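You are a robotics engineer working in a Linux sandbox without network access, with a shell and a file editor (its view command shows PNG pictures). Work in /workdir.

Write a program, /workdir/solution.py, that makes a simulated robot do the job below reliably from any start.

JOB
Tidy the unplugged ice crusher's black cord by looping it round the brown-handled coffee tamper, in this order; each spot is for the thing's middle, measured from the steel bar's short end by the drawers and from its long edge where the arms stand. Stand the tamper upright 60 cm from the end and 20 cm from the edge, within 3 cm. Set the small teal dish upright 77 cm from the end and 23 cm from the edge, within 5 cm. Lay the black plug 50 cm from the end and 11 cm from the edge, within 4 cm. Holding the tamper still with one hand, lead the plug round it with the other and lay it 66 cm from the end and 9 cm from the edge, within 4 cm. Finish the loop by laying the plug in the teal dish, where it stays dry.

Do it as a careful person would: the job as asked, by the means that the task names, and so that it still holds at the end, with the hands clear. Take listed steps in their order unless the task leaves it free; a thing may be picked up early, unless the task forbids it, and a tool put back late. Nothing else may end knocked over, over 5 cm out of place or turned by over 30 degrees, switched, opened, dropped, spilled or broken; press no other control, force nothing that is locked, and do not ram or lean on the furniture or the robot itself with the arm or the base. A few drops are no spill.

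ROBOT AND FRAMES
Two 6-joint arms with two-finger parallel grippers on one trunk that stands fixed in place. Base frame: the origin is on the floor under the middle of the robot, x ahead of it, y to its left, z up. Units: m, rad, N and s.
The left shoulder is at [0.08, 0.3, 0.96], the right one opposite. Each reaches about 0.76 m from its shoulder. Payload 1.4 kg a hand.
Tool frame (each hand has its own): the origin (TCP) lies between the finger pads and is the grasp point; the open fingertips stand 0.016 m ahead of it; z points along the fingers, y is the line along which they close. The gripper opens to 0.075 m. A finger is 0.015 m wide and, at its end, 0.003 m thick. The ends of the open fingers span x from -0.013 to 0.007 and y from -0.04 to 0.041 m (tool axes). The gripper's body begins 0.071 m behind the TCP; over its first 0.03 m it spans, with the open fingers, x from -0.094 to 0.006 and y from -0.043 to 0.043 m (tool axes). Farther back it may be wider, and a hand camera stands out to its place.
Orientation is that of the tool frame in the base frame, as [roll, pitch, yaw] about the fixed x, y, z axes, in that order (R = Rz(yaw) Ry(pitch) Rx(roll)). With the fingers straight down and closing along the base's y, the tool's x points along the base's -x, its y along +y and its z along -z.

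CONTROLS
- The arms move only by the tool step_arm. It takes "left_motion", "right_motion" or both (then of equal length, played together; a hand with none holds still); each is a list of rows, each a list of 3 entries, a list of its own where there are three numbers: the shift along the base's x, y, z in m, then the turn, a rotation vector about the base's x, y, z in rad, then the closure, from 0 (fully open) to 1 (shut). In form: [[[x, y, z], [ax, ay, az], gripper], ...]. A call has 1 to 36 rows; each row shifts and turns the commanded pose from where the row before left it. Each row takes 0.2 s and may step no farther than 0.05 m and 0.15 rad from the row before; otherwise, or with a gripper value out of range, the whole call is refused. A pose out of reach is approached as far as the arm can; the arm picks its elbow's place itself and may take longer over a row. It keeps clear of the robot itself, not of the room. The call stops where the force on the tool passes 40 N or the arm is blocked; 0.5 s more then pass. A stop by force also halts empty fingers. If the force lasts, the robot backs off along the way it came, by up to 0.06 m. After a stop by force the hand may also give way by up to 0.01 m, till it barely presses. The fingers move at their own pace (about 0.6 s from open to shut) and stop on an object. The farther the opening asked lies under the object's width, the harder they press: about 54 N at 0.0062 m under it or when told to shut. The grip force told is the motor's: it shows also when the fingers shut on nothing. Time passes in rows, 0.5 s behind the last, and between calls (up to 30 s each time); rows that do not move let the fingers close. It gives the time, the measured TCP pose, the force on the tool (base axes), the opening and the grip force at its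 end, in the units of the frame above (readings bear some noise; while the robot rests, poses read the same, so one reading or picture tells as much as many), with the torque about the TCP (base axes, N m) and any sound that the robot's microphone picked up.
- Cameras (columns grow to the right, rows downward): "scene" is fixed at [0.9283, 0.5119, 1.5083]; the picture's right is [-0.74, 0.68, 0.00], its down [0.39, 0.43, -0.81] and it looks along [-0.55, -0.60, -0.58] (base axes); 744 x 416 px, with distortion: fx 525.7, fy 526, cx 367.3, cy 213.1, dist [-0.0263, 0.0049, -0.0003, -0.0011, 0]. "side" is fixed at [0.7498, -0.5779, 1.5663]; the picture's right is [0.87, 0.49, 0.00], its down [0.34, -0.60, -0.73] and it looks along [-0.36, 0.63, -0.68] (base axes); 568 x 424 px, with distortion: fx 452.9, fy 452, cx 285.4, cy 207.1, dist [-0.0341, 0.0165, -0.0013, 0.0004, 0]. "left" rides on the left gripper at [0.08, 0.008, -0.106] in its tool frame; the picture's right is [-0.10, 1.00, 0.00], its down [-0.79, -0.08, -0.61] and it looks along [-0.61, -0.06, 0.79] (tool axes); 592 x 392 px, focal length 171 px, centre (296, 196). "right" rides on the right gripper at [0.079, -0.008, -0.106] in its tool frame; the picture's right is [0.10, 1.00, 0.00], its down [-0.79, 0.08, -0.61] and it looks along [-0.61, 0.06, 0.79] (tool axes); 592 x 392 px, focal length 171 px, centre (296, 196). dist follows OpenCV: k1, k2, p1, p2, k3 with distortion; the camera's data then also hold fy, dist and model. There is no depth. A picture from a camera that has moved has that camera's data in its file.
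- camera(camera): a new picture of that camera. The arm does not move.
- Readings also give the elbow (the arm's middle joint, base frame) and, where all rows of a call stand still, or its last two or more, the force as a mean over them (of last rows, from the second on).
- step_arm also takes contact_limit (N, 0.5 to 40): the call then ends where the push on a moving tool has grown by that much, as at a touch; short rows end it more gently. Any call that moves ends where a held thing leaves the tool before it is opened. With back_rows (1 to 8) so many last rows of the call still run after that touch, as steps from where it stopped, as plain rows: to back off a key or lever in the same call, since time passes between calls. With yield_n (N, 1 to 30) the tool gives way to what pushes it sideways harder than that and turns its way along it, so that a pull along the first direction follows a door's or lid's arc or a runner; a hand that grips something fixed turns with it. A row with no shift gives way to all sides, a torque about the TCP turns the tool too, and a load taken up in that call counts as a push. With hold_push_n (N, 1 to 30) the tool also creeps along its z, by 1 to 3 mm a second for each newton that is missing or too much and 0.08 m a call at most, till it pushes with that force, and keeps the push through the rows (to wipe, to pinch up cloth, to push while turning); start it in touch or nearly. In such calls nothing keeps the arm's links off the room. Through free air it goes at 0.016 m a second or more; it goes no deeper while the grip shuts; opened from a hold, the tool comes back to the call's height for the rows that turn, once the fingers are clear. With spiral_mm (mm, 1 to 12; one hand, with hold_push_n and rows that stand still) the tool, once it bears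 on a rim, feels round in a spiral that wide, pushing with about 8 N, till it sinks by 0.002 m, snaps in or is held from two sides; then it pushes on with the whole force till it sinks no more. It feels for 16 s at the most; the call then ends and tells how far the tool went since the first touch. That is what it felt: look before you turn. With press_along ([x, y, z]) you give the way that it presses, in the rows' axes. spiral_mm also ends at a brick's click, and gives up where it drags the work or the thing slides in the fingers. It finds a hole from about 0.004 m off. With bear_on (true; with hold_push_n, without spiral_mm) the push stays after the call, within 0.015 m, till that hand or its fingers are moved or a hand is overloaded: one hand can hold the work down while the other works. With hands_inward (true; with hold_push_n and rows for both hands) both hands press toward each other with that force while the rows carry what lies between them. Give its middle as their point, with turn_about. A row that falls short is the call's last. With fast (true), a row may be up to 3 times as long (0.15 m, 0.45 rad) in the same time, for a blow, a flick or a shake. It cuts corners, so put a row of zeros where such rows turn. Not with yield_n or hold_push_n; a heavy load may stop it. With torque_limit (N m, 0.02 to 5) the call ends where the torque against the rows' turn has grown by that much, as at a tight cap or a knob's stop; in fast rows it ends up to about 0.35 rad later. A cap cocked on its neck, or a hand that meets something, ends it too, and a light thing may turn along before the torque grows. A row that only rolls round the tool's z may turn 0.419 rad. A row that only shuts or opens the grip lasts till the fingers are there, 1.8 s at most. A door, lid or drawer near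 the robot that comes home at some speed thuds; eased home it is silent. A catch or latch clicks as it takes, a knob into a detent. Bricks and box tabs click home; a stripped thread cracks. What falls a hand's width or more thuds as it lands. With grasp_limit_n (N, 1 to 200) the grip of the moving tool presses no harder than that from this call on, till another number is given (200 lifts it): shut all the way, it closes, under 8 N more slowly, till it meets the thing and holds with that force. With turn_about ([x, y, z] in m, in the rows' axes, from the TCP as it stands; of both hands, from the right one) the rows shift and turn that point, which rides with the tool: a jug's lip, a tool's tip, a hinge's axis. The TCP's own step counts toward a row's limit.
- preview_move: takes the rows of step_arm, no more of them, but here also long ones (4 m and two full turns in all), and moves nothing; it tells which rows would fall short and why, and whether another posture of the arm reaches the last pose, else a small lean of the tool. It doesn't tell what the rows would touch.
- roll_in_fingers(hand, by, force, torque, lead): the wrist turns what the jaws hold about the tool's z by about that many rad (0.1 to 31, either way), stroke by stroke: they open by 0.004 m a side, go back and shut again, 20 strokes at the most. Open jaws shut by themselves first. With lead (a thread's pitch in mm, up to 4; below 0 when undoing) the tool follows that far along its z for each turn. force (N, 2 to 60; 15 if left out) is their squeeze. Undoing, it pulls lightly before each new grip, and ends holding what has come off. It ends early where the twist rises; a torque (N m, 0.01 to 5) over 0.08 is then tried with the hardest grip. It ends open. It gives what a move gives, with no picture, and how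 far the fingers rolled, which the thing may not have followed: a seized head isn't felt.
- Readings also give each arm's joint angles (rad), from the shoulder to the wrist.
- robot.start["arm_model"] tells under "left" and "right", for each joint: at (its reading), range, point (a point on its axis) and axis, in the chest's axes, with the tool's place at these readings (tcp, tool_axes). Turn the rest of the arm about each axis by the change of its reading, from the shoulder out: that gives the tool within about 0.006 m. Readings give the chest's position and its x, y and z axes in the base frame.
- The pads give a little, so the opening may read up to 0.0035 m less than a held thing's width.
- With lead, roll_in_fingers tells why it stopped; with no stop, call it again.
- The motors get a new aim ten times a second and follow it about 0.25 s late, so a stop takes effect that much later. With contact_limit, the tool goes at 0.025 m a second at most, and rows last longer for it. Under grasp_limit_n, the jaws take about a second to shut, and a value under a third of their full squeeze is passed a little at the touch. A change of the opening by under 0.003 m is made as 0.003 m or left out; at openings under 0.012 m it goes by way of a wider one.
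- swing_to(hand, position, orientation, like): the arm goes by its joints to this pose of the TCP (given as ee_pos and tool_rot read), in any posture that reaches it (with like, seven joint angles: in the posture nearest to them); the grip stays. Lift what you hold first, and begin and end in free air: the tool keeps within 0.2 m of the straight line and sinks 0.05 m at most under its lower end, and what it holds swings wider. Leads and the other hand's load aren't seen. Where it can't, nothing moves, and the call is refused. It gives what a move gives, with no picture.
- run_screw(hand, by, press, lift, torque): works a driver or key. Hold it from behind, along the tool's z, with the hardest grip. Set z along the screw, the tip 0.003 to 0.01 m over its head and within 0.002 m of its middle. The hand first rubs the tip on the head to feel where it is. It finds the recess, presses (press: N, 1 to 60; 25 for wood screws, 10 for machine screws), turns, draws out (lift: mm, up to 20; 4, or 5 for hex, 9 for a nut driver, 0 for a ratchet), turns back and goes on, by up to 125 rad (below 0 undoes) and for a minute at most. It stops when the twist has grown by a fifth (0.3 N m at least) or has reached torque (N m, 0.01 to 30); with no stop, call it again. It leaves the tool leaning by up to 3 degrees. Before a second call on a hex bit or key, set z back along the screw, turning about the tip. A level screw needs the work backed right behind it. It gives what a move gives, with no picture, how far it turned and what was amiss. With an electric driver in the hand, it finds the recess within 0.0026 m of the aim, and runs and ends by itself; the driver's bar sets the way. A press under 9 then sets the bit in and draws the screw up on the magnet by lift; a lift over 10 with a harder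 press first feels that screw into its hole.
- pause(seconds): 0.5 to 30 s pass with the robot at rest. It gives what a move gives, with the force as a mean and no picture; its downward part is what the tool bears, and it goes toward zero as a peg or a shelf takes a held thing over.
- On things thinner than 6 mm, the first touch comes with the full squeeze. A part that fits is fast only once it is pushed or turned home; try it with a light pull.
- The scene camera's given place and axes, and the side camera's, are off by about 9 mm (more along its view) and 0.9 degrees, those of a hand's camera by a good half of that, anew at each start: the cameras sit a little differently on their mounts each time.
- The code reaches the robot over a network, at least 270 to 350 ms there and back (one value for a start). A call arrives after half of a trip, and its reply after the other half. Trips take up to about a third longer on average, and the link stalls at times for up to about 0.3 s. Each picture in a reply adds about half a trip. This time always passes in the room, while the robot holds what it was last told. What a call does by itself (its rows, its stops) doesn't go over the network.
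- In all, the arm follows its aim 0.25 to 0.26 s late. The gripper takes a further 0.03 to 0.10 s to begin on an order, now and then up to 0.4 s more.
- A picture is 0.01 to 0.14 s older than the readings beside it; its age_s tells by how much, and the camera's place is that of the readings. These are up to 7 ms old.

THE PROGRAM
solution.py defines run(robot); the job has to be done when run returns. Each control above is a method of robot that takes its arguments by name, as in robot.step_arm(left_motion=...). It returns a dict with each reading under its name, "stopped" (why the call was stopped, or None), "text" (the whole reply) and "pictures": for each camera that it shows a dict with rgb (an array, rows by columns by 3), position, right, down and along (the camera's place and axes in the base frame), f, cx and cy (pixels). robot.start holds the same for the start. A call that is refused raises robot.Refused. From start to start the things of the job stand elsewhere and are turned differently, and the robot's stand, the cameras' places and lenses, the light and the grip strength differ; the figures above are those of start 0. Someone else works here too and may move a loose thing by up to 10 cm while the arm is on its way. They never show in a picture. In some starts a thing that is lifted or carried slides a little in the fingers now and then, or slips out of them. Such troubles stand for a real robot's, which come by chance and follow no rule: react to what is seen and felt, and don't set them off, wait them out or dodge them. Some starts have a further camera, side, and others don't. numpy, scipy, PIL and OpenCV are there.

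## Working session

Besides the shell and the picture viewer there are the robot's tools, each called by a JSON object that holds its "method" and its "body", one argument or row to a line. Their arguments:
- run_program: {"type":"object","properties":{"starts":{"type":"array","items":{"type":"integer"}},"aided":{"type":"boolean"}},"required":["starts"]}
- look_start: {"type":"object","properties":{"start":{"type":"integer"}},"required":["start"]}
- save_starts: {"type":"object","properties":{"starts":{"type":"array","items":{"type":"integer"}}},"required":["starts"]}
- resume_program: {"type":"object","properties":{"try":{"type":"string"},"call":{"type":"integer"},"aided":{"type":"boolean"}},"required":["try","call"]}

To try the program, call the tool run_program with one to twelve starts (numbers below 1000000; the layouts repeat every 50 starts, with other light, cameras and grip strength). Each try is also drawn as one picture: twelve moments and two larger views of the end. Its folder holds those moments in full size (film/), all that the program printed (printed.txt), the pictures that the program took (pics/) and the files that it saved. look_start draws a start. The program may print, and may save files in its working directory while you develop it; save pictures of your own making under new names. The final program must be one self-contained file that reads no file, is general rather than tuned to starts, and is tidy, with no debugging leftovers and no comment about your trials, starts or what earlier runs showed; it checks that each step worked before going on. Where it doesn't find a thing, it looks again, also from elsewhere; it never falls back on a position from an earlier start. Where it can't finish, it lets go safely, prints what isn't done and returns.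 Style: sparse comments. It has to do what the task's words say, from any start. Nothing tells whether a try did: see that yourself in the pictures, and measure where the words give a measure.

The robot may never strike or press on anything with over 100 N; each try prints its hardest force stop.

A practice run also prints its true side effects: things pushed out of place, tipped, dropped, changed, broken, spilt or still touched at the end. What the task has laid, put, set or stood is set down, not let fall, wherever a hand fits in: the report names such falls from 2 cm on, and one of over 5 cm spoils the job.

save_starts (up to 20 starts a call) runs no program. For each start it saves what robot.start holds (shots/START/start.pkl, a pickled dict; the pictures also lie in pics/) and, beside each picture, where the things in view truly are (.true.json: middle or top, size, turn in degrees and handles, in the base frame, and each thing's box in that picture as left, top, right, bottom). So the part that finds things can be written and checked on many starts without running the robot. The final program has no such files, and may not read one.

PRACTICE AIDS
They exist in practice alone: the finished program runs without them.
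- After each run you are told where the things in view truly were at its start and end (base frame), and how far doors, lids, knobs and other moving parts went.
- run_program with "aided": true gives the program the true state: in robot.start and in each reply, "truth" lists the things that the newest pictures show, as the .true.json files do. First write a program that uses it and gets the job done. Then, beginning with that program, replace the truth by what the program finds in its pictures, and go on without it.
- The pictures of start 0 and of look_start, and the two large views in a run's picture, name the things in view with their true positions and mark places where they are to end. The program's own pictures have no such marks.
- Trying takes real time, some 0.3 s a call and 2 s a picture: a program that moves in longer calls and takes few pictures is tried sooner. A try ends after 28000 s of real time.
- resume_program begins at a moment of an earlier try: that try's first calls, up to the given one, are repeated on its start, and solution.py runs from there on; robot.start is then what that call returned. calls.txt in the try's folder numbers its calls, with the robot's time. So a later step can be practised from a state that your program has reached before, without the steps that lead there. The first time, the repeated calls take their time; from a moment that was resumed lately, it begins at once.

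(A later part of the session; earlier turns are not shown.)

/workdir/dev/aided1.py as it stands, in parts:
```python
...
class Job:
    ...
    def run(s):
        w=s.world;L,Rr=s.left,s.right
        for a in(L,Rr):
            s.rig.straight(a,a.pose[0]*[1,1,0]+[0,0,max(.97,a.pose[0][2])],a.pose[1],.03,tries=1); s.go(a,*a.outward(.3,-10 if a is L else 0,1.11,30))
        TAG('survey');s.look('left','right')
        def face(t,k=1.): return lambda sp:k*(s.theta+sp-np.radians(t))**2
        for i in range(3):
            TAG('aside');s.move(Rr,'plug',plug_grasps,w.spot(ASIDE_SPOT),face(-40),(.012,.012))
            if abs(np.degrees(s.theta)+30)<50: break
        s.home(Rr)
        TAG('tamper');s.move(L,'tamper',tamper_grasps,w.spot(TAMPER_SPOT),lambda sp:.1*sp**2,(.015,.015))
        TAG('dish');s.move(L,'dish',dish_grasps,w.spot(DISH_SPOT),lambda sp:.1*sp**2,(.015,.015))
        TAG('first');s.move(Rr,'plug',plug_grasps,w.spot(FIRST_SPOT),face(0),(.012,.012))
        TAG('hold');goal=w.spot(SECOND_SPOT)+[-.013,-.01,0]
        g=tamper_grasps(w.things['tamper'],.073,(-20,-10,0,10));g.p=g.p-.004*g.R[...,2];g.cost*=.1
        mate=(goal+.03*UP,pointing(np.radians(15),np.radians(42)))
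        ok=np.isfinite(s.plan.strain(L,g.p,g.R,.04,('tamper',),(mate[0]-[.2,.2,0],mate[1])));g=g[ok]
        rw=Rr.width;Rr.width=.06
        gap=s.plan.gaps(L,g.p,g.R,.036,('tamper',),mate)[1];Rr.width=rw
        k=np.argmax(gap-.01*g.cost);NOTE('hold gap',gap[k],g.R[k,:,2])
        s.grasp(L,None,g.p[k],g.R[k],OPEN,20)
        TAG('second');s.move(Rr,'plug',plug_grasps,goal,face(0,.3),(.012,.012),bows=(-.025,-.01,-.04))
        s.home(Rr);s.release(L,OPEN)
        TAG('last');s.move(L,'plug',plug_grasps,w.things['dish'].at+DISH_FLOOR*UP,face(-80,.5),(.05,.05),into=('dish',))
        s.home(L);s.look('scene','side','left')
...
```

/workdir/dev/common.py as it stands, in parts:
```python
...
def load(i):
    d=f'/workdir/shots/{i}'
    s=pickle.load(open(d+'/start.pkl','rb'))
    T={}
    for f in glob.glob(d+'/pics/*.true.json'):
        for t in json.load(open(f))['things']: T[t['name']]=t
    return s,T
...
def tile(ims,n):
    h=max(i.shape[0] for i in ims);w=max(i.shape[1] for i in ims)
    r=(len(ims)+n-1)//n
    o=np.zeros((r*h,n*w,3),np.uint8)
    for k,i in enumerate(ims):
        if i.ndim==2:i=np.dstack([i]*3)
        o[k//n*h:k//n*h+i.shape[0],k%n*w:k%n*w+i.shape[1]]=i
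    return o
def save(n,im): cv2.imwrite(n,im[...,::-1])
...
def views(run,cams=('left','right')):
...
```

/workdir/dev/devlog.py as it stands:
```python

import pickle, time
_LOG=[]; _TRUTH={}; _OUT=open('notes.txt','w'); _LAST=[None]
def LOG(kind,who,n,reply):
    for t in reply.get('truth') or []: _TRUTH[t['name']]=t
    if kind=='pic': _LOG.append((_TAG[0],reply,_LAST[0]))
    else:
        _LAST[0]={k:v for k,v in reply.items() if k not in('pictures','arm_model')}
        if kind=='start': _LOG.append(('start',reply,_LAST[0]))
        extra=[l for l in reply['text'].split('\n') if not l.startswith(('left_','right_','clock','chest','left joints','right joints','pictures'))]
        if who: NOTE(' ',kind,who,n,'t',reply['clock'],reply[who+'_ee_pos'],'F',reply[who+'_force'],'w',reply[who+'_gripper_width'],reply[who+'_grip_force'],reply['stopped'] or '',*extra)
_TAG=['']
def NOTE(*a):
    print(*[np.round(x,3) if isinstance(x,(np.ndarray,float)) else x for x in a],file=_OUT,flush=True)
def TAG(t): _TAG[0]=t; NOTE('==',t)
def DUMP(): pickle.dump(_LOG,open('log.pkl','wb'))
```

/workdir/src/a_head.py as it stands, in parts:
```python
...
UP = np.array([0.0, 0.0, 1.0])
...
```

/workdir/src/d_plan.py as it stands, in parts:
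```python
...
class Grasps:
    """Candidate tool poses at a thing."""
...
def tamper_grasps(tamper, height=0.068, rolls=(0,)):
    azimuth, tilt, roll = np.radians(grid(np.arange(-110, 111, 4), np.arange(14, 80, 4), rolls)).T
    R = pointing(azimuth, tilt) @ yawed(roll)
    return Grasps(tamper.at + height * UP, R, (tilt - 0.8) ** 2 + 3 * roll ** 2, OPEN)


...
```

```bash
cd /workdir && cat dev/common.py dev/pics.py dev/manh.py dev/prof.py dev/sil.py; ls runs dev view | head -100
```

```text
import pickle, json, glob, os, numpy as np, cv2
def load(i):
    d=f'/workdir/shots/{i}'
    s=pickle.load(open(d+'/start.pkl','rb'))
    T={}
    for f in glob.glob(d+'/pics/*.true.json'):
        for t in json.load(open(f))['things']: T[t['name']]=t
    return s,T
def proj(p,P):
    P=np.atleast_2d(P)-p['position']
    x=P@p['right'];y=P@p['down'];z=P@p['along']
    x=x/z;y=y/z
    if 'dist' in p:
        k1,k2,p1,p2,k3=p['dist'];r=x*x+y*y;g=1+k1*r+k2*r*r+k3*r**3
        x,y=x*g+2*p1*x*y+p2*(r+2*x*x),y*g+p1*(r+2*y*y)+2*p2*x*y
    return np.stack([p['cx']+p['f']*x,p['cy']+p.get('fy',p['f'])*y],1)
def tile(ims,n):
    h=max(i.shape[0] for i in ims);w=max(i.shape[1] for i in ims)
    r=(len(ims)+n-1)//n
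    o=np.zeros((r*h,n*w,3),np.uint8)
    for k,i in enumerate(ims):
        if i.ndim==2:i=np.dstack([i]*3)
        o[k//n*h:k//n*h+i.shape[0],k%n*w:k%n*w+i.shape[1]]=i
    return o
def save(n,im): cv2.imwrite(n,im[...,::-1])
def ortho(p,x0,x1,y0,y1,res,z=0.9):
    xs=np.arange(x1,x0,-res);ys=np.arange(y1,y0,-res)
    X,Y=np.meshgrid(xs,ys,indexing='ij')
    P=np.stack([X.ravel(),Y.ravel(),np.full(X.size,z)],1)
    u=proj(p,P).astype(np.float32)
    u[(P-p['position'])@p['along']<0.01]=-1
    return cv2.remap(p['rgb'],u[:,0].reshape(X.shape),u[:,1].reshape(X.shape),cv2.INTER_LINEAR)
def views(run,cams=('left','right')):
    out=[]
    for d in sorted(glob.glob(f'/workdir/runs/{run}*')):
        L=pickle.load(open(d+'/log.pkl','rb')); T={}
        for e in L:
            for t in e[1].get('truth') or []: T.setdefault(t['name'],t)
        for k,e in enumerate(L):
            r=e[1]
            T=dict(T)
            for t in r.get('truth') or []: T[t['name']]=t
            for c,p in r['pictures'].items():
                if c in cams: out.append(dict(run=os.path.basename(d),k=k,tag=e[0],cam=c,pic=p,T=T,last=e[2]))
    return out
PROF={'coffee tamper':[(0,.0275),(.010,.0275),(.012,.012),(.03,.010),(.065,.0165),(.075,.0165),(.088,.011)],
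 'olive dish':[(0,.028),(.037,.045)],'copper jigger':[(0,.019),(.032,.008),(.086,.023)]}
def draw(p,T,sc=1,im=None,EX=.36,EY=1.14):
    if im is None: im=cv2.resize(p['rgb'],None,fx=sc,fy=sc,interpolation=cv2.INTER_CUBIC)
    def line(P,col):
        ok=(P-p['position'])@p['along']>.02
        if ok.sum()<2: return
        u=(proj(p,P[ok])+.5)*sc-.5
        cv2.polylines(im,[np.round(np.clip(u,-5000,5000)*16).astype(np.int32)],False,col,1,cv2.LINE_AA,4)
    a=np.linspace(0,2*np.pi,40)
    for n,pr in PROF.items():
        if n in T:
            c=T[n]['centre']
            for z,r in (pr[0],pr[-1]): line(np.stack([c[0]+r*np.cos(a),c[1]+r*np.sin(a),0*a+z+.9],1),(0,255,0))
    c=np.array(T['steel bar top']['top']);t=np.linspace(0,1,50)[:,None]
    line(c+[-EX,-EY,0]+t*[0,2,0],(0,255,255));line(c+[-EX,-EY,0]+t*[2*EX,0,0],(0,255,255));line(c+[EX,-EY,0]+t*[0,2,0],(0,255,255))
    if 'ice crusher plug' in T:
        q=np.array(T['ice crusher plug']['centre']);line(q+(t-.5)*[0,0,.043],(255,0,255))
    return im
import sys; sys.path.insert(0,'/workdir/dev')
from common import *
d=sys.argv[1]; sc=float(sys.argv[2]); n=int(sys.argv[3])
fs=sorted(glob.glob(f'/workdir/runs/{d}*/pics/*.png'))
sel=sys.argv[4:]
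ims=[]
for f in fs:
    b=os.path.basename(f)
    if sel and not any(s in b for s in sel): continue
    im=cv2.imread(f)[...,::-1].copy()
    if 'left' in b or 'right' in b: im=im[::-1,::-1].copy()
    im=cv2.resize(im,None,fx=sc,fy=sc,interpolation=cv2.INTER_AREA if sc<1 else cv2.INTER_CUBIC)
    cv2.putText(im,b[:-4],(5,20),0,.6,(255,255,0),2)
    ims.append(im)
save('/workdir/view/m.png',tile(ims,n))
import sys; sys.path.insert(0,'/workdir/dev')
from common import *
from lib1 import *
import time
def hand_mask(shape):
    m=np.zeros(shape[:2],np.uint8)
    cv2.fillPoly(m,[np.array([(255,168),(150,268),(150,300),(215,392),(385,392),(448,300),(448,268),(340,168),(325,250),(270,250)])],1)
    return m>0
def rays(p,uv):
    K=np.array([[p['f'],0,p['cx']],[0,p.get('fy',p['f']),p['cy']],[0,0,1]])
    n=cv2.undistortPoints(np.asarray(uv,float).reshape(-1,1,2),K,np.array(p.get('dist',np.zeros(5)),float)).reshape(-1,2)
    return unit(n[:,:1]*p['right']+n[:,1:]*p['down']+p['along'])
def segments(p,hand):
    g=cv2.cvtColor(p['rgb'],cv2.COLOR_RGB2GRAY).astype(np.float32)
    g=(255*((g+4)/259)**.6).astype(np.uint8)
    s=cv2.createLineSegmentDetector().detect(g)[0].reshape(-1,2,2)
    L=np.linalg.norm(s[:,0]-s[:,1],axis=1)
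    ok=L>10
    if hand:
        m=hand_mask(g.shape); mid=s.mean(1).astype(int)
        ok&=~m[np.clip(mid[:,1],0,g.shape[0]-1),np.clip(mid[:,0],0,g.shape[1]-1)]
    return s[ok],L[ok]
def level(p,hand,sig=np.radians(3.5),dbg=False):
    s,L=segments(p,hand)
    a,b=rays(p,s[:,0]),rays(p,s[:,1])
    n=unit(np.cross(a,b)); mid=unit(a+b)
    lever=np.sqrt(np.maximum(1-mid**2,.02))
    w=np.minimum(L,80)
    tol=np.maximum(.35/L,.004)[:,None]*lever+.002
    g=np.linspace(-2.6,2.6,15)*sig
    G=np.stack(np.meshgrid(g,g,g),-1).reshape(-1,3)
    def score(G,extra):
        N=np.einsum('gij,nj->gni',rv(G),n)
        e=(N**2/(tol**2+extra**2)).min(-1)
        return (np.exp(-.5*e)@w)-8*(G**2).sum(1)/sig**2
    sc=score(G,.25*sig)
    best=None
    for d in G[np.argsort(-sc)[:6]]:
        for extra in np.geomspace(.3*sig,.001,10):
            N=n@rv(d).T; t2=tol**2+extra**2
            k=(N**2/t2).argmin(1); i=np.arange(len(n))
            r=N[i,k]; J=np.cross(N,np.eye(3)[k]); W=1/t2[i,k]/(1+r**2/t2[i,k]/2)**2
            H=J.T@(J*W[:,None])+np.eye(3)/sig**2
            d=d-np.linalg.solve(H,J.T@(W*r)+d/sig**2)
        v=score(d[None],.002)[0]
        if best is None or v>best[0]: best=(v,d,np.sqrt(np.diag(np.linalg.inv(H))),k,r**2/t2[i,k]<4)
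    q=dict(p);R=rv(best[1])
    for k in('right','down','along'): q[k]=R@p[k]
    q['d']=best[1];q['sd']=best[2]
    if dbg: q['seg']=(s,best[3],best[4])
    return q
if __name__=='__main__':
    V=views('006_start')
    for v in V:
        t=time.time();q=level(v['pic'],True,dbg=True);v['q']=q
        R=Rot.from_euler('xyz',v['last'][v['cam']+'_tool_rot']).as_matrix()
        if v['cam']=='right' and '12' not in v['run']: print(v['run'],v['k'],v['cam'],np.degrees(q['d']).round(1),'tool',np.degrees(q['d']@R).round(1),np.degrees(q['sd']).round(2),len(q['seg'][0]),q['seg'][2].sum(),round(time.time()-t,2))
    V=[v for v in V if v['run']=='006_start7']
    ims=[]
    for v in [V[i] for i in(2,3,4,5,9,13)]:
        im=draw(v['q'],v['T'],1.25)
        for s,k,ok in zip(*v['q']['seg']):
            if ok: cv2.line(im,tuple((s[0]*1.25).astype(int)),tuple((s[1]*1.25).astype(int)),[(255,0,0),(255,255,0),(80,80,255)][k],1)
        ims.append(im[::-1,::-1][60:])
    save('/workdir/view/m.png',tile(ims,2))
import sys; sys.path.insert(0,'/workdir/dev')
from manh import *
V=views('006_start')
def fix(v):
    q=level(v['pic'],True)
    R=Rot.from_euler('xyz',v['last'][v['cam']+'_tool_rot']).as_matrix()
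    W=np.array(v['last'][v['cam']+'_ee_pos'])+R@[-.044,0,-.166]
    q['position']=W+rv(q['d'])@(q['position']-W)
    return q
def bill(q,c,res=.0004,half=.06,z0=.88,z1=1.0):
    d=unit((c-q['position'])*[1,1,0]);l=np.cross(d,UP)
    a,z=np.meshgrid(np.arange(-half,half,res),np.arange(z1,z0,-res))
    P=c*[1,1,0]+a[...,None]*l+z[...,None]*UP
    u=proj(q,P.reshape(-1,3)).astype(np.float32)
    im=cv2.remap(q['rgb'],u[:,0].reshape(a.shape),u[:,1].reshape(a.shape),cv2.INTER_CUBIC)
    im=(255*(im/255.)**.6).astype(np.uint8)
    for k in range(0,im.shape[0],25):
        im[k,:6]=255;im[-6:,k]=255
    return im
if __name__=='__main__':
  ims=[]
  for v in V: v['q']=fix(v)
  for n in('coffee tamper','olive dish','ice crusher plug','copper jigger'):
    C=[]
    for v in V:
        c=np.array(v['T'][n]['centre']);q=v['q'];u=proj(q,c)[0]
        if (c-q['position'])@q['along']>0 and 30<u[0]<560 and 30<u[1]<360 and not hand_mask((392,592))[int(u[1]),int(u[0])]:
            C.append(((c-q['position'])@q['along'],v))
    C.sort(key=lambda a:a[0])
    for d,v in C[:5]:
        c=np.array(v['T'][n]['centre']);im=bill(v['q'],c);e=v['q']['position']-c
        cv2.putText(im,f"D{np.hypot(*e[:2]):.2f} H{v['q']['position'][2]-.9:.2f}",(5,20),0,.5,(255,255,0),1);ims.append(im)
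  save('/workdir/view/m.png',tile(ims,5))
import sys; sys.path.insert(0,'/workdir/dev')
from prof import *
from scipy import ndimage as ndi, optimize
TOP=.9
def lathe(prof):
    a=np.linspace(0,2*np.pi,32,endpoint=False)
    rings=[np.c_[r*np.cos(a),r*np.sin(a),np.full(32,z)] for z,r in prof]
    return [np.vstack(p) for p in zip(rings,rings[1:])]
SH={'coffee tamper':lathe([(0,.0275),(.014,.0275),(.014,.013),(.038,.011),(.068,.018),(.088,.011)]),
'olive dish':lathe([(0,.028),(.037,.045)]),'copper jigger':lathe([(0,.02),(.033,.011),(.086,.023)])}
def outline(p,parts,n=80):
    U=[proj(p,P) for P in parts]; lo=np.vstack(U).min(0); s=200/np.ptp(np.vstack(U),axis=0).max()
    m=np.zeros((210,210),np.uint8)
    for u in U: cv2.fillConvexPoly(m,cv2.convexHull(np.round(((u-lo)*s+4)*16).astype(np.int32)),1,8,4)
    c=max(cv2.findContours(m,cv2.RETR_EXTERNAL,cv2.CHAIN_APPROX_NONE)[0],key=len)[:,0].astype(float)
    c=ndi.gaussian_filter1d(c,2,axis=0,mode='wrap');t=np.roll(c,-2,0)-np.roll(c,2,0)
    i=np.linspace(0,len(c),n,endpoint=False).astype(int)
    return (c[i]-4)/s+lo,np.arctan2(t[i,1],t[i,0])+np.pi/2
def edges(p,tau=.03):
    L=np.log(cv2.GaussianBlur(p['rgb'].astype(np.float32),(0,0),.8)+20)
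    gx=cv2.Sobel(L,cv2.CV_32F,1,0)/8;gy=cv2.Sobel(L,cv2.CV_32F,0,1)/8
    xx,yy,xy=(gx*gx).mean(2),(gy*gy).mean(2),(gx*gy).mean(2)
    nrm=cv2.dilate(xx+yy,np.ones((5,5)))+tau**2
    return np.dstack([(xx-yy)/nrm,2*xy/nrm])
def samp(E,u):
    return cv2.remap(E,u[None,:,0].astype(np.float32),u[None,:,1].astype(np.float32),cv2.INTER_LINEAR)[0]
HM=hand_mask((392,592))
def truecam(v):
    q=v['q'];E=edges(q);E[HM]=0
    items=[]
    for n in SH:
        c=np.array(v['T'][n]['centre'])*[1,1,0]+[0,0,TOP]
        if (c-q['position'])@q['along']<.05: continue
        u,a=outline(q,[P+c for P in SH[n]])
        ok=(u[:,0]>0)&(u[:,0]<591)&(u[:,1]>0)&(u[:,1]<391)
        if ok.mean()<.8 or HM[u[ok,1].astype(int),u[ok,0].astype(int)].mean()>.3: continue
        r=rays(q,u); mid=c+[0,0,.03]-q['position']
        P=q['position']+r*(mid@mid/(r@mid))[:,None]
        items.append((P,np.c_[np.cos(2*a),np.sin(2*a)]))
    if len(items)<2: return None
    P=np.vstack([i[0] for i in items]);C=np.vstack([i[1] for i in items])
    def f(d,E): return -(samp(E,proj(q,P-d))*C).sum(1).mean()
    Eb=cv2.GaussianBlur(E,(0,0),1.5)
    g=np.arange(-.015,.016,.003);G=np.stack(np.meshgrid(g,g,g),-1).reshape(-1,3)
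    d=G[np.argmin([f(d,Eb) for d in G])]
    for EE in(Eb,E):
        r=optimize.minimize(f,d,args=(EE,),method='Nelder-Mead',options=dict(initial_simplex=d+np.vstack([np.zeros(3),np.eye(3)*.002]),xatol=1e-4));d=r.x
    return d,-r.fun,len(items)
def edgepos(q,T):
    E=edges(q);E[HM]=0;c=np.array(T['steel bar top']['top']);out=[]
    for ax in(0,1):
        offs=np.arange(-.03,.03,.001);sc=[]
        for o in offs:
            t=np.linspace(0,1,100)[:,None]
            P=c+[-.36+o,-1.14,0]+t*[0,1.2,0] if ax==0 else c+[-.36,-1.14+o,0]+t*[.7,0,0]
            P=P[(P-q['position'])@q['along']>.03]
            if len(P)<5: sc.append(0);continue
            u=proj(q,P);d=u[-1]-u[0];n=unit(np.array([-d[1],d[0]]))
            L=np.log(cv2.cvtColor(q['rgb'],cv2.COLOR_RGB2GRAY).astype(np.float32)+20);L[HM]=np.nan
            ok=(u[:,0]>3)&(u[:,0]<588)&(u[:,1]>3)&(u[:,1]<388)
            sc.append(abs(np.nanmean(samp(L,u[ok]+n)-samp(L,u[ok]-n))) if ok.sum()>20 else 0)
        sc=np.nan_to_num(sc);out.append(round(offs[np.argmax(sc)]*1000) if max(sc)>.1 else None)
    return out
if __name__=='__main__':
    V=views('006_start')
    for run in sorted({v['run'] for v in V}):
      for h in('left','right'):
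        for v in V:
            if v['run']!=run or v['cam']!=h or v['k']==0: continue
            v['q']=fix(v);r=truecam(v)
            if r and r[1]>.35:
                R=Rot.from_euler('xyz',v['last'][h+'_tool_rot']).as_matrix()
                v['q']['position']=v['q']['position']+r[0]
                print(run[4:],h[0],v['k'],'d',(r[0]*1000).round().astype(int),'tool',(r[0]@R*1000).round().astype(int),round(r[1],2),r[2],'rot',np.degrees(v['q']['d']@R).round(1),edgepos(v['q'],v['T']))
dev:
aided1.py
common.py
cords.py
devlog.py
e1.py
e2.py
fing.py
hand.py
lib0.py
lib1.py
manh.py
mont.py
mont2.py
orth.py
ov.py
pics.py
prof.py
sil.py
t1.py
t2.py

runs:
002_start1
005_start0
006_start12
006_start3
006_start7
007_start9

view:
m.png
```

View /workdir/start0/pics/000_scene.png

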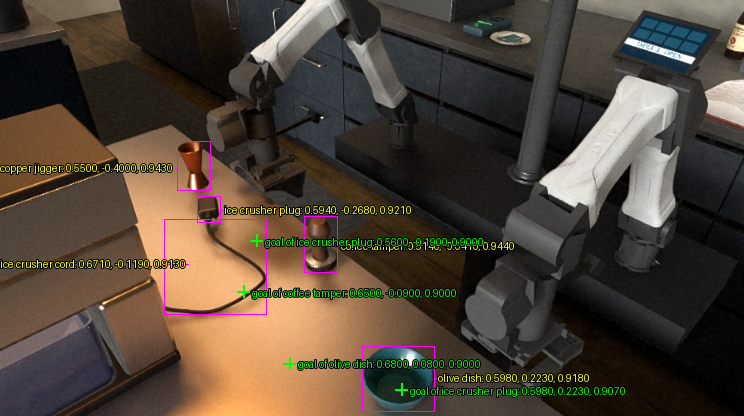

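```bash
cd /workdir && python - <<'E'
import re
s=open('src/d_plan.py').read()
s=s.replace("return Grasps(tamper.at + height * UP, R,","return Grasps(np.tile(tamper.at + height * UP, (len(R), 1)), R,")
open('src/d_plan.py','w').write(s)
s=open('dev/aided1.py').read()
s=s.replace("for i in range(3):","for i in range(1):")
open('dev/aided1.py','w').write(s)
E
cat > build.sh <<'E'
cat src/a_head.py dev/devlog.py src/b_world.py src/c_arm.py src/d_plan.py dev/aided1.py > solution.py
E
sh build.sh; cat shots/9/pics/*scene.true.json | python -c "
import json,sys
for t in json.load(sys.stdin)['things']: print(t)"
```

```text
{'name': 'coffee tamper', 'centre': [0.464, 0.089, 0.944], 'size': [0.055, 0.055, 0.088], 'yaw': 176.0, 'tilt': 0, 'foot_top_z': [0.9, 0.988], 'box': [280, 248, 311, 301]}
{'name': 'steel bar top', 'top': [0.73, 0.45, 0.9], 'size': [2.1, 0.64], 'yaw': -90.0}
{'name': 'olive dish', 'centre': [0.41, 0.3, 0.918], 'size': [0.09, 0.09, 0.037], 'yaw': 99.0, 'tilt': 0, 'foot_top_z': [0.9, 0.937], 'box': [341, 331, 403, 387]}
{'name': 'ice crusher plug', 'centre': [0.515, -0.277, 0.921], 'size': [0.036, 0.04, 0.043], 'yaw': -179.0, 'tilt': 8, 'foot_top_z': [0.897, 0.945], 'box': [216, 177, 235, 197]}
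{'name': 'copper jigger', 'centre': [0.45, -0.4, 0.943], 'size': [0.048, 0.046, 0.086], 'yaw': 90.0, 'tilt': 0, 'foot_top_z': [0.9, 0.986], 'box': [229, 134, 253, 172]}
{'name': 'ice crusher cord', 'centre': [0.562, -0.123, 0.915], 'corners': [[0.49, -0.084, 0.909], [0.514, -0.246, 0.928], [0.68, -0.17, 0.95], [0.585, -0.065, 0.905]], 'top_z': 0.95, 'box': [152, 194, 260, 259]}
{'name': 'spoon drawer', 'centre': [0.573, -0.4, 0.722], 'handles': [[0.316, -0.4, 0.792]], 'moves': 'slides', 'axis': [-1.0, 0.0, 0.0], 'now': 0.0, 'shut_open': [0.0, 0.46], 'box': [289, 180, 309, 211]}
{'name': 'ice maker flap', 'centre': [0.341, 0.665, 0.671], 'handles': [[0.296, 0.665, 0.745]], 'moves': 'turns', 'axis': [0.0, -1.0, 0.0], 'pivot': [0.34, 0.665, 0.562], 'now': -0.0, 'shut_open': [0.0, 95.0]}
{'name': 'juice cupboard door', 'centre': [0.36, 0.139, 0.474], 'handles': [[0.317, -0.085, 0.695]], 'moves': 'turns', 'axis': [0.0, 0.0, -1.0], 'pivot': [0.351, 0.404, 0.0], 'now': 0.0, 'shut_open': [0.0, 105.0], 'box': [332, 257, 342, 272]}
```

{"method": "run_program", "body": {
  "starts": [9],
  "aided": true
}}

```text
start 9: the program ran to its end; ended at 73 s after 50 calls; force stops 0; side effects: none; picture: runs/008_start9/film.png
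truly, at the start (base frame, m): coffee tamper middle [0.464, 0.089, 0.944], turned 176.0 degrees; steel bar top top [0.73, 0.45, 0.9], turned -90.0 degrees; olive dish middle [0.41, 0.3, 0.918], turned 99.0 degrees; ice crusher plug middle [0.515, -0.277, 0.921], turned -179.0 degrees; copper jigger middle [0.45, -0.4, 0.943], turned 90.0 degrees; ice crusher cord middle [0.562, -0.123, 0.915]; spoon drawer middle [0.573, -0.4, 0.722], slid to 0.0 (shut 0.0, open 0.46); ice maker flap middle [0.341, 0.665, 0.671], turned to -0.0 degrees (shut 0.0, open 95.0); juice cupboard door middle [0.36, 0.139, 0.474], turned to 0.0 degrees (shut 0.0, open 105.0)
truly, at the end (base frame, m): coffee tamper middle [0.489, 0.15, 0.944], turned 176.0 degrees; steel bar top top [0.73, 0.45, 0.9], turned -90.0 degrees; olive dish middle [0.41, 0.3, 0.918], turned 99.0 degrees; ice crusher plug middle [0.447, -0.284, 0.921], turned 137.0 degrees; ice crusher cord middle [0.55, -0.138, 0.917]; copper jigger middle [0.45, -0.4, 0.943], turned 90.0 degrees; ice crusher middle [0.795, -0.1, 1.06], turned 90.0 degrees; crushed ice bin middle [0.839, -0.1, 0.973], turned 90.0 degrees; ice crusher hopper drawer middle [0.827, -0.1, 1.161], slid to 0.0 (shut 0.0, open 0.17); teaspoon middle [0.442, -0.275, 0.692], turned -78.0 degrees; spoon drawer middle [0.573, -0.4, 0.722], slid to 0.0 (shut 0.0, open 0.46)
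truly, parts that move: spoon drawer slides from 0 (shut) to 460 (open) mm: 0 at the start, 0 to 0 on the way, 0 at the end; ice maker flap turns from 0 (shut) to 95 (open) degrees: -0 at the start, -0 to -0 on the way, -0 at the end; juice cupboard door turns from 0 (shut) to 105 (open) degrees: 0 at the start, 0 to 0 on the way, 0 at the end; ice crusher hopper drawer slides from 0 (shut) to 170 (open) mm: 0 at the start, 0 to 0 on the way, 0 at the end
survey plug [0.16  0.416 0.021] theta 91 tilt 8 tamper [0.109 0.782] dish [0.055 0.993]
aside plug [0.092 0.409 0.021] theta 47 tilt 9 tamper [0.109 0.782] dish [0.055 0.993]
tamper plug [0.092 0.409 0.021] theta 47 tilt 9 tamper [0.134 0.843] dish [0.055 0.993]
TROUBLE no plan dish
```

```bash
cd /workdir && cat runs/008_start9/notes.txt
```

```text
  step left 3 t 1.4 [0.3044, 0.2986, 0.965] F [-1.5, -1.2, -1.6] w 0.075 0.1 
  step left 5 t 3.3 [0.3575, 0.2499, 1.1103] F [0.2, -0.4, -1.5] w 0.075 0.0 
  step right 3 t 4.8 [0.3056, -0.3015, 0.9636] F [-2.5, 0.0, -3.9] w 0.075 0.1 
  step right 5 t 6.7 [0.3626, -0.3005, 1.1133] F [-4.2, -0.4, -5.8] w 0.075 0.1 
== survey
== aside
plan plug right 0.616 spin -112.0 tilt 12.0 y [-0.992  0.004 -0.123] 0.168
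  step right 13 t 11.7 [0.5075, -0.2871, 1.003] F [-11.5, -0.3, -4.9] w 0.075 0.1 
  step right 3 t 13.2 [0.5079, -0.2865, 1.0034] F [-5.1, -0.2, -2.5] w 0.075 0.2 
  step right 1 t 14.3 [0.5088, -0.2851, 0.9981] F [-11.7, -0.6, -4.6] w 0.075 0.0 
  step right 6 t 17.0 [0.5154, -0.277, 0.9272] F [4.3, -1.6, 0.9] w 0.075 0.1 
  step right 1 t 18.1 [0.5146, -0.2766, 0.9276] F [3.0, -0.7, -1.6] w 0.075 0.1 
  step right 1 t 19.5 [0.5147, -0.2768, 0.9343] F [11.8, 0.2, 1.6] w 0.075 0.0 
  step right 3 t 21.5 [0.5129, -0.2771, 0.9353] F [-0.7, 0.2, -0.4] w 0.037 51.5 
  step right 2 t 23.4 [0.5142, -0.2767, 0.9484] F [-4.2, -0.8, -2.6] w 0.037 51.3 
  step right 22 t 28.7 [0.4398, -0.2772, 0.9451] F [2.5, 0.7, -0.7] w 0.037 51.3 
  step right 1 t 29.8 [0.4349, -0.2835, 0.9475] F [0.1, 0.3, -1.8] w 0.037 51.4 
  step right 1 t 30.9 [0.4357, -0.2832, 0.9476] F [0.6, 0.6, -0.9] w 0.037 50.9 
  step right 2 t 32.9 [0.4414, -0.2829, 0.9412] F [3.4, 0.9, 1.1] w 0.037 51.1 
  step right 2 t 34.1 [0.4396, -0.2829, 0.935] F [3.0, 1.4, 3.0] w 0.037 50.7 
  step right 3 t 36.0 [0.4397, -0.283, 0.9348] F [0.4, 0.2, 1.4] w 0.06 0.2 
  step right 6 t 38.1 [0.4322, -0.2776, 0.9924] F [-0.6, -1.0, -1.0] w 0.06 0.1 
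  step right 3 t 39.8 [0.4323, -0.2776, 0.9926] F [-2.2, -1.4, -1.3] w 0.075 0.1 
  step right 5 t 43.4 [0.3287, -0.343, 1.1014] F [2.7, 1.1, 2.8] w 0.075 0.1 
== tamper
plan tamper left 0.02 spin 0.0 tilt 54.0 y [0.438 0.899 0.   ] 0.36
  step left 6 t 45.8 [0.4262, 0.1051, 1.0276] F [2.2, 0.3, 1.9] w 0.075 0.0 
  step left 3 t 47.3 [0.4261, 0.1051, 1.0274] F [0.0, 0.1, 0.9] w 0.075 0.1 
  step left 1 t 48.5 [0.4296, 0.1053, 1.0206] F [-3.3, 0.5, -0.7] w 0.075 0.1 
  step left 6 t 51.2 [0.4606, 0.087, 0.9649] F [-2.0, 0.4, 1.0] w 0.075 0.0 
  step left 1 t 52.3 [0.4634, 0.0897, 0.9656] F [-4.2, 2.5, -0.6] w 0.075 0.1 
  step left 3 t 54.3 [0.4645, 0.0894, 0.9666] F [-0.6, 0.6, 0.4] w 0.0 40.3 
  step left 2 t 56.1 [0.4653, 0.0891, 0.9745] F [-0.1, 0.7, -2.2] w 0.0 40.3 
  step left 1 t 57.2 [0.4647, 0.0879, 0.9818] F [3.8, -2.1, -0.7] w 0.0 40.6 
  step left 14 t 61.2 [0.5575, -0.0859, 0.9936] F [-10.9, 10.0, -4.6] w 0.0 39.9 
  step left 2 t 62.5 [0.5565, -0.0942, 0.9828] F [-5.0, 4.8, -1.4] w 0.0 39.9 
  step left 3 t 64.5 [0.5546, -0.0917, 0.9585] F [5.0, -3.6, 1.3] w 0.0 39.9 
  step left 1 t 65.7 [0.5547, -0.0925, 0.9591] F [2.8, -3.2, -0.2] w 0.0 40.5 
  step left 3 t 67.8 [0.5559, -0.0931, 0.9587] F [1.1, -0.6, -1.1] w 0.075 0.1 
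  step left 6 t 70.0 [0.5243, -0.0802, 1.0114] F [7.9, -6.0, 2.0] w 0.075 0.0 
  step left 3 t 71.4 [0.5242, -0.0802, 1.0111] F [5.2, -3.5, 1.6] w 0.075 0.1 
== dish
```

View /workdir/runs/008_start9/film.png

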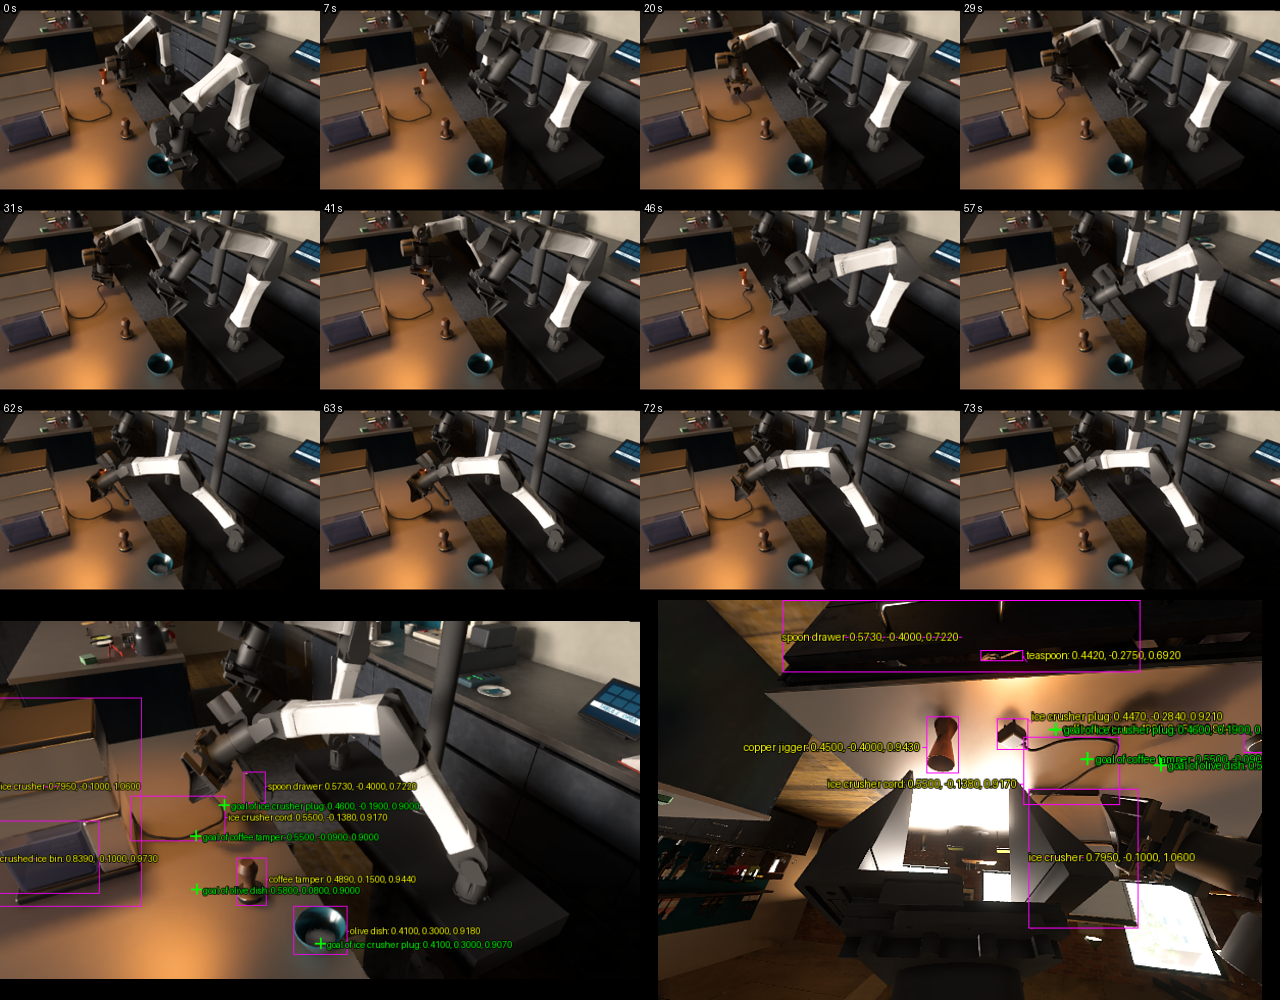

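```bash
cd /workdir && cat dev/cords.py | head -40; python - <<'E'
import sys; sys.path.insert(0,'dev')
from common import *
ims=[]
for run in ('007','008'):
  for v in views(run,('scene',)):
    T=v['T'];c=np.array(T['steel bar top']['top'])+[-.375,-1.143,0]
    print(run,v['k'],v['tag'],(np.array(T['ice crusher cord']['corners'])-c).round(3).tolist(),T['ice crusher plug']['yaw']-90)
    ims.append(cv2.resize(v['pic']['rgb'][100:330,100:380],None,fx=1.2,fy=1.2))
save('view/m.png',tile(ims,4))
E
```

```text
import sys; sys.path.insert(0,'/workdir/dev')
from manh import *
ims=[]
for i in range(50):
    s,T=load(i); c=np.array(T['steel bar top']['top']); e,n=c[0]-.38,c[1]-1.14
    best=max((s['pictures'][k] for k in('scene','side')),key=lambda p:(p['position'][0]<e+.42)*2+(p['position'][1]<0)*.5+unit(p['position']-[e+.2,n+.5,.9])[2])
    q=level(best,False,np.radians(1))
    res=.0022;x1=e+.40;y1=n+.75
    im=ortho(q,e,x1,n+.22,y1,res,z=.915)
    im=(255*(im/255.)**.7).astype(np.uint8)
    cv2.circle(im,(int((y1-n-.6)/res),int((x1-e-.2)/res)),12,(0,255,0),1)
    cv2.putText(im,f"{i} {T['ice crusher plug']['yaw']-90:.0f}",(3,14),0,.5,(255,255,0),1)
    ims.append(im)
save('/workdir/view/m.png',tile(ims,7))
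007 0 start [[0.135, 0.609, 0.009], [0.159, 0.447, 0.028], [0.325, 0.523, 0.05], [0.23, 0.628, 0.005]] -269.0
007 5 aside [[0.112, 0.4, 0.043], [0.138, 0.391, 0.041], [0.325, 0.523, 0.05], [0.262, 0.591, 0.006]] -21.0
007 7 aside [[0.126, 0.586, 0.014], [0.113, 0.431, 0.027], [0.325, 0.523, 0.05], [0.252, 0.604, 0.004]] 45.0
007 11 aside [[0.11, 0.387, 0.045], [0.131, 0.369, 0.042], [0.325, 0.523, 0.05], [0.271, 0.581, 0.007]] -42.0
007 13 aside [[0.127, 0.577, 0.016], [0.11, 0.421, 0.027], [0.325, 0.523, 0.05], [0.263, 0.595, 0.007]] 33.0
007 17 aside [[0.114, 0.392, 0.042], [0.138, 0.379, 0.039], [0.325, 0.523, 0.05], [0.259, 0.587, 0.006]] -30.0
007 19 aside [[0.128, 0.578, 0.015], [0.113, 0.423, 0.026], [0.325, 0.523, 0.05], [0.264, 0.597, 0.007]] 33.0
008 0 start [[0.135, 0.609, 0.009], [0.159, 0.447, 0.028], [0.325, 0.523, 0.05], [0.23, 0.628, 0.005]] -269.0
008 5 aside [[0.11, 0.399, 0.042], [0.13, 0.391, 0.041], [0.325, 0.523, 0.05], [0.262, 0.591, 0.006]] -20.0
008 7 aside [[0.125, 0.586, 0.014], [0.113, 0.431, 0.028], [0.325, 0.523, 0.05], [0.252, 0.604, 0.004]] 47.0
008 11 tamper [[0.125, 0.586, 0.014], [0.113, 0.431, 0.028], [0.325, 0.523, 0.05], [0.252, 0.604, 0.004]] 47.0
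008 13 tamper [[0.125, 0.586, 0.014], [0.113, 0.431, 0.028], [0.325, 0.523, 0.05], [0.252, 0.604, 0.004]] 47.0
```

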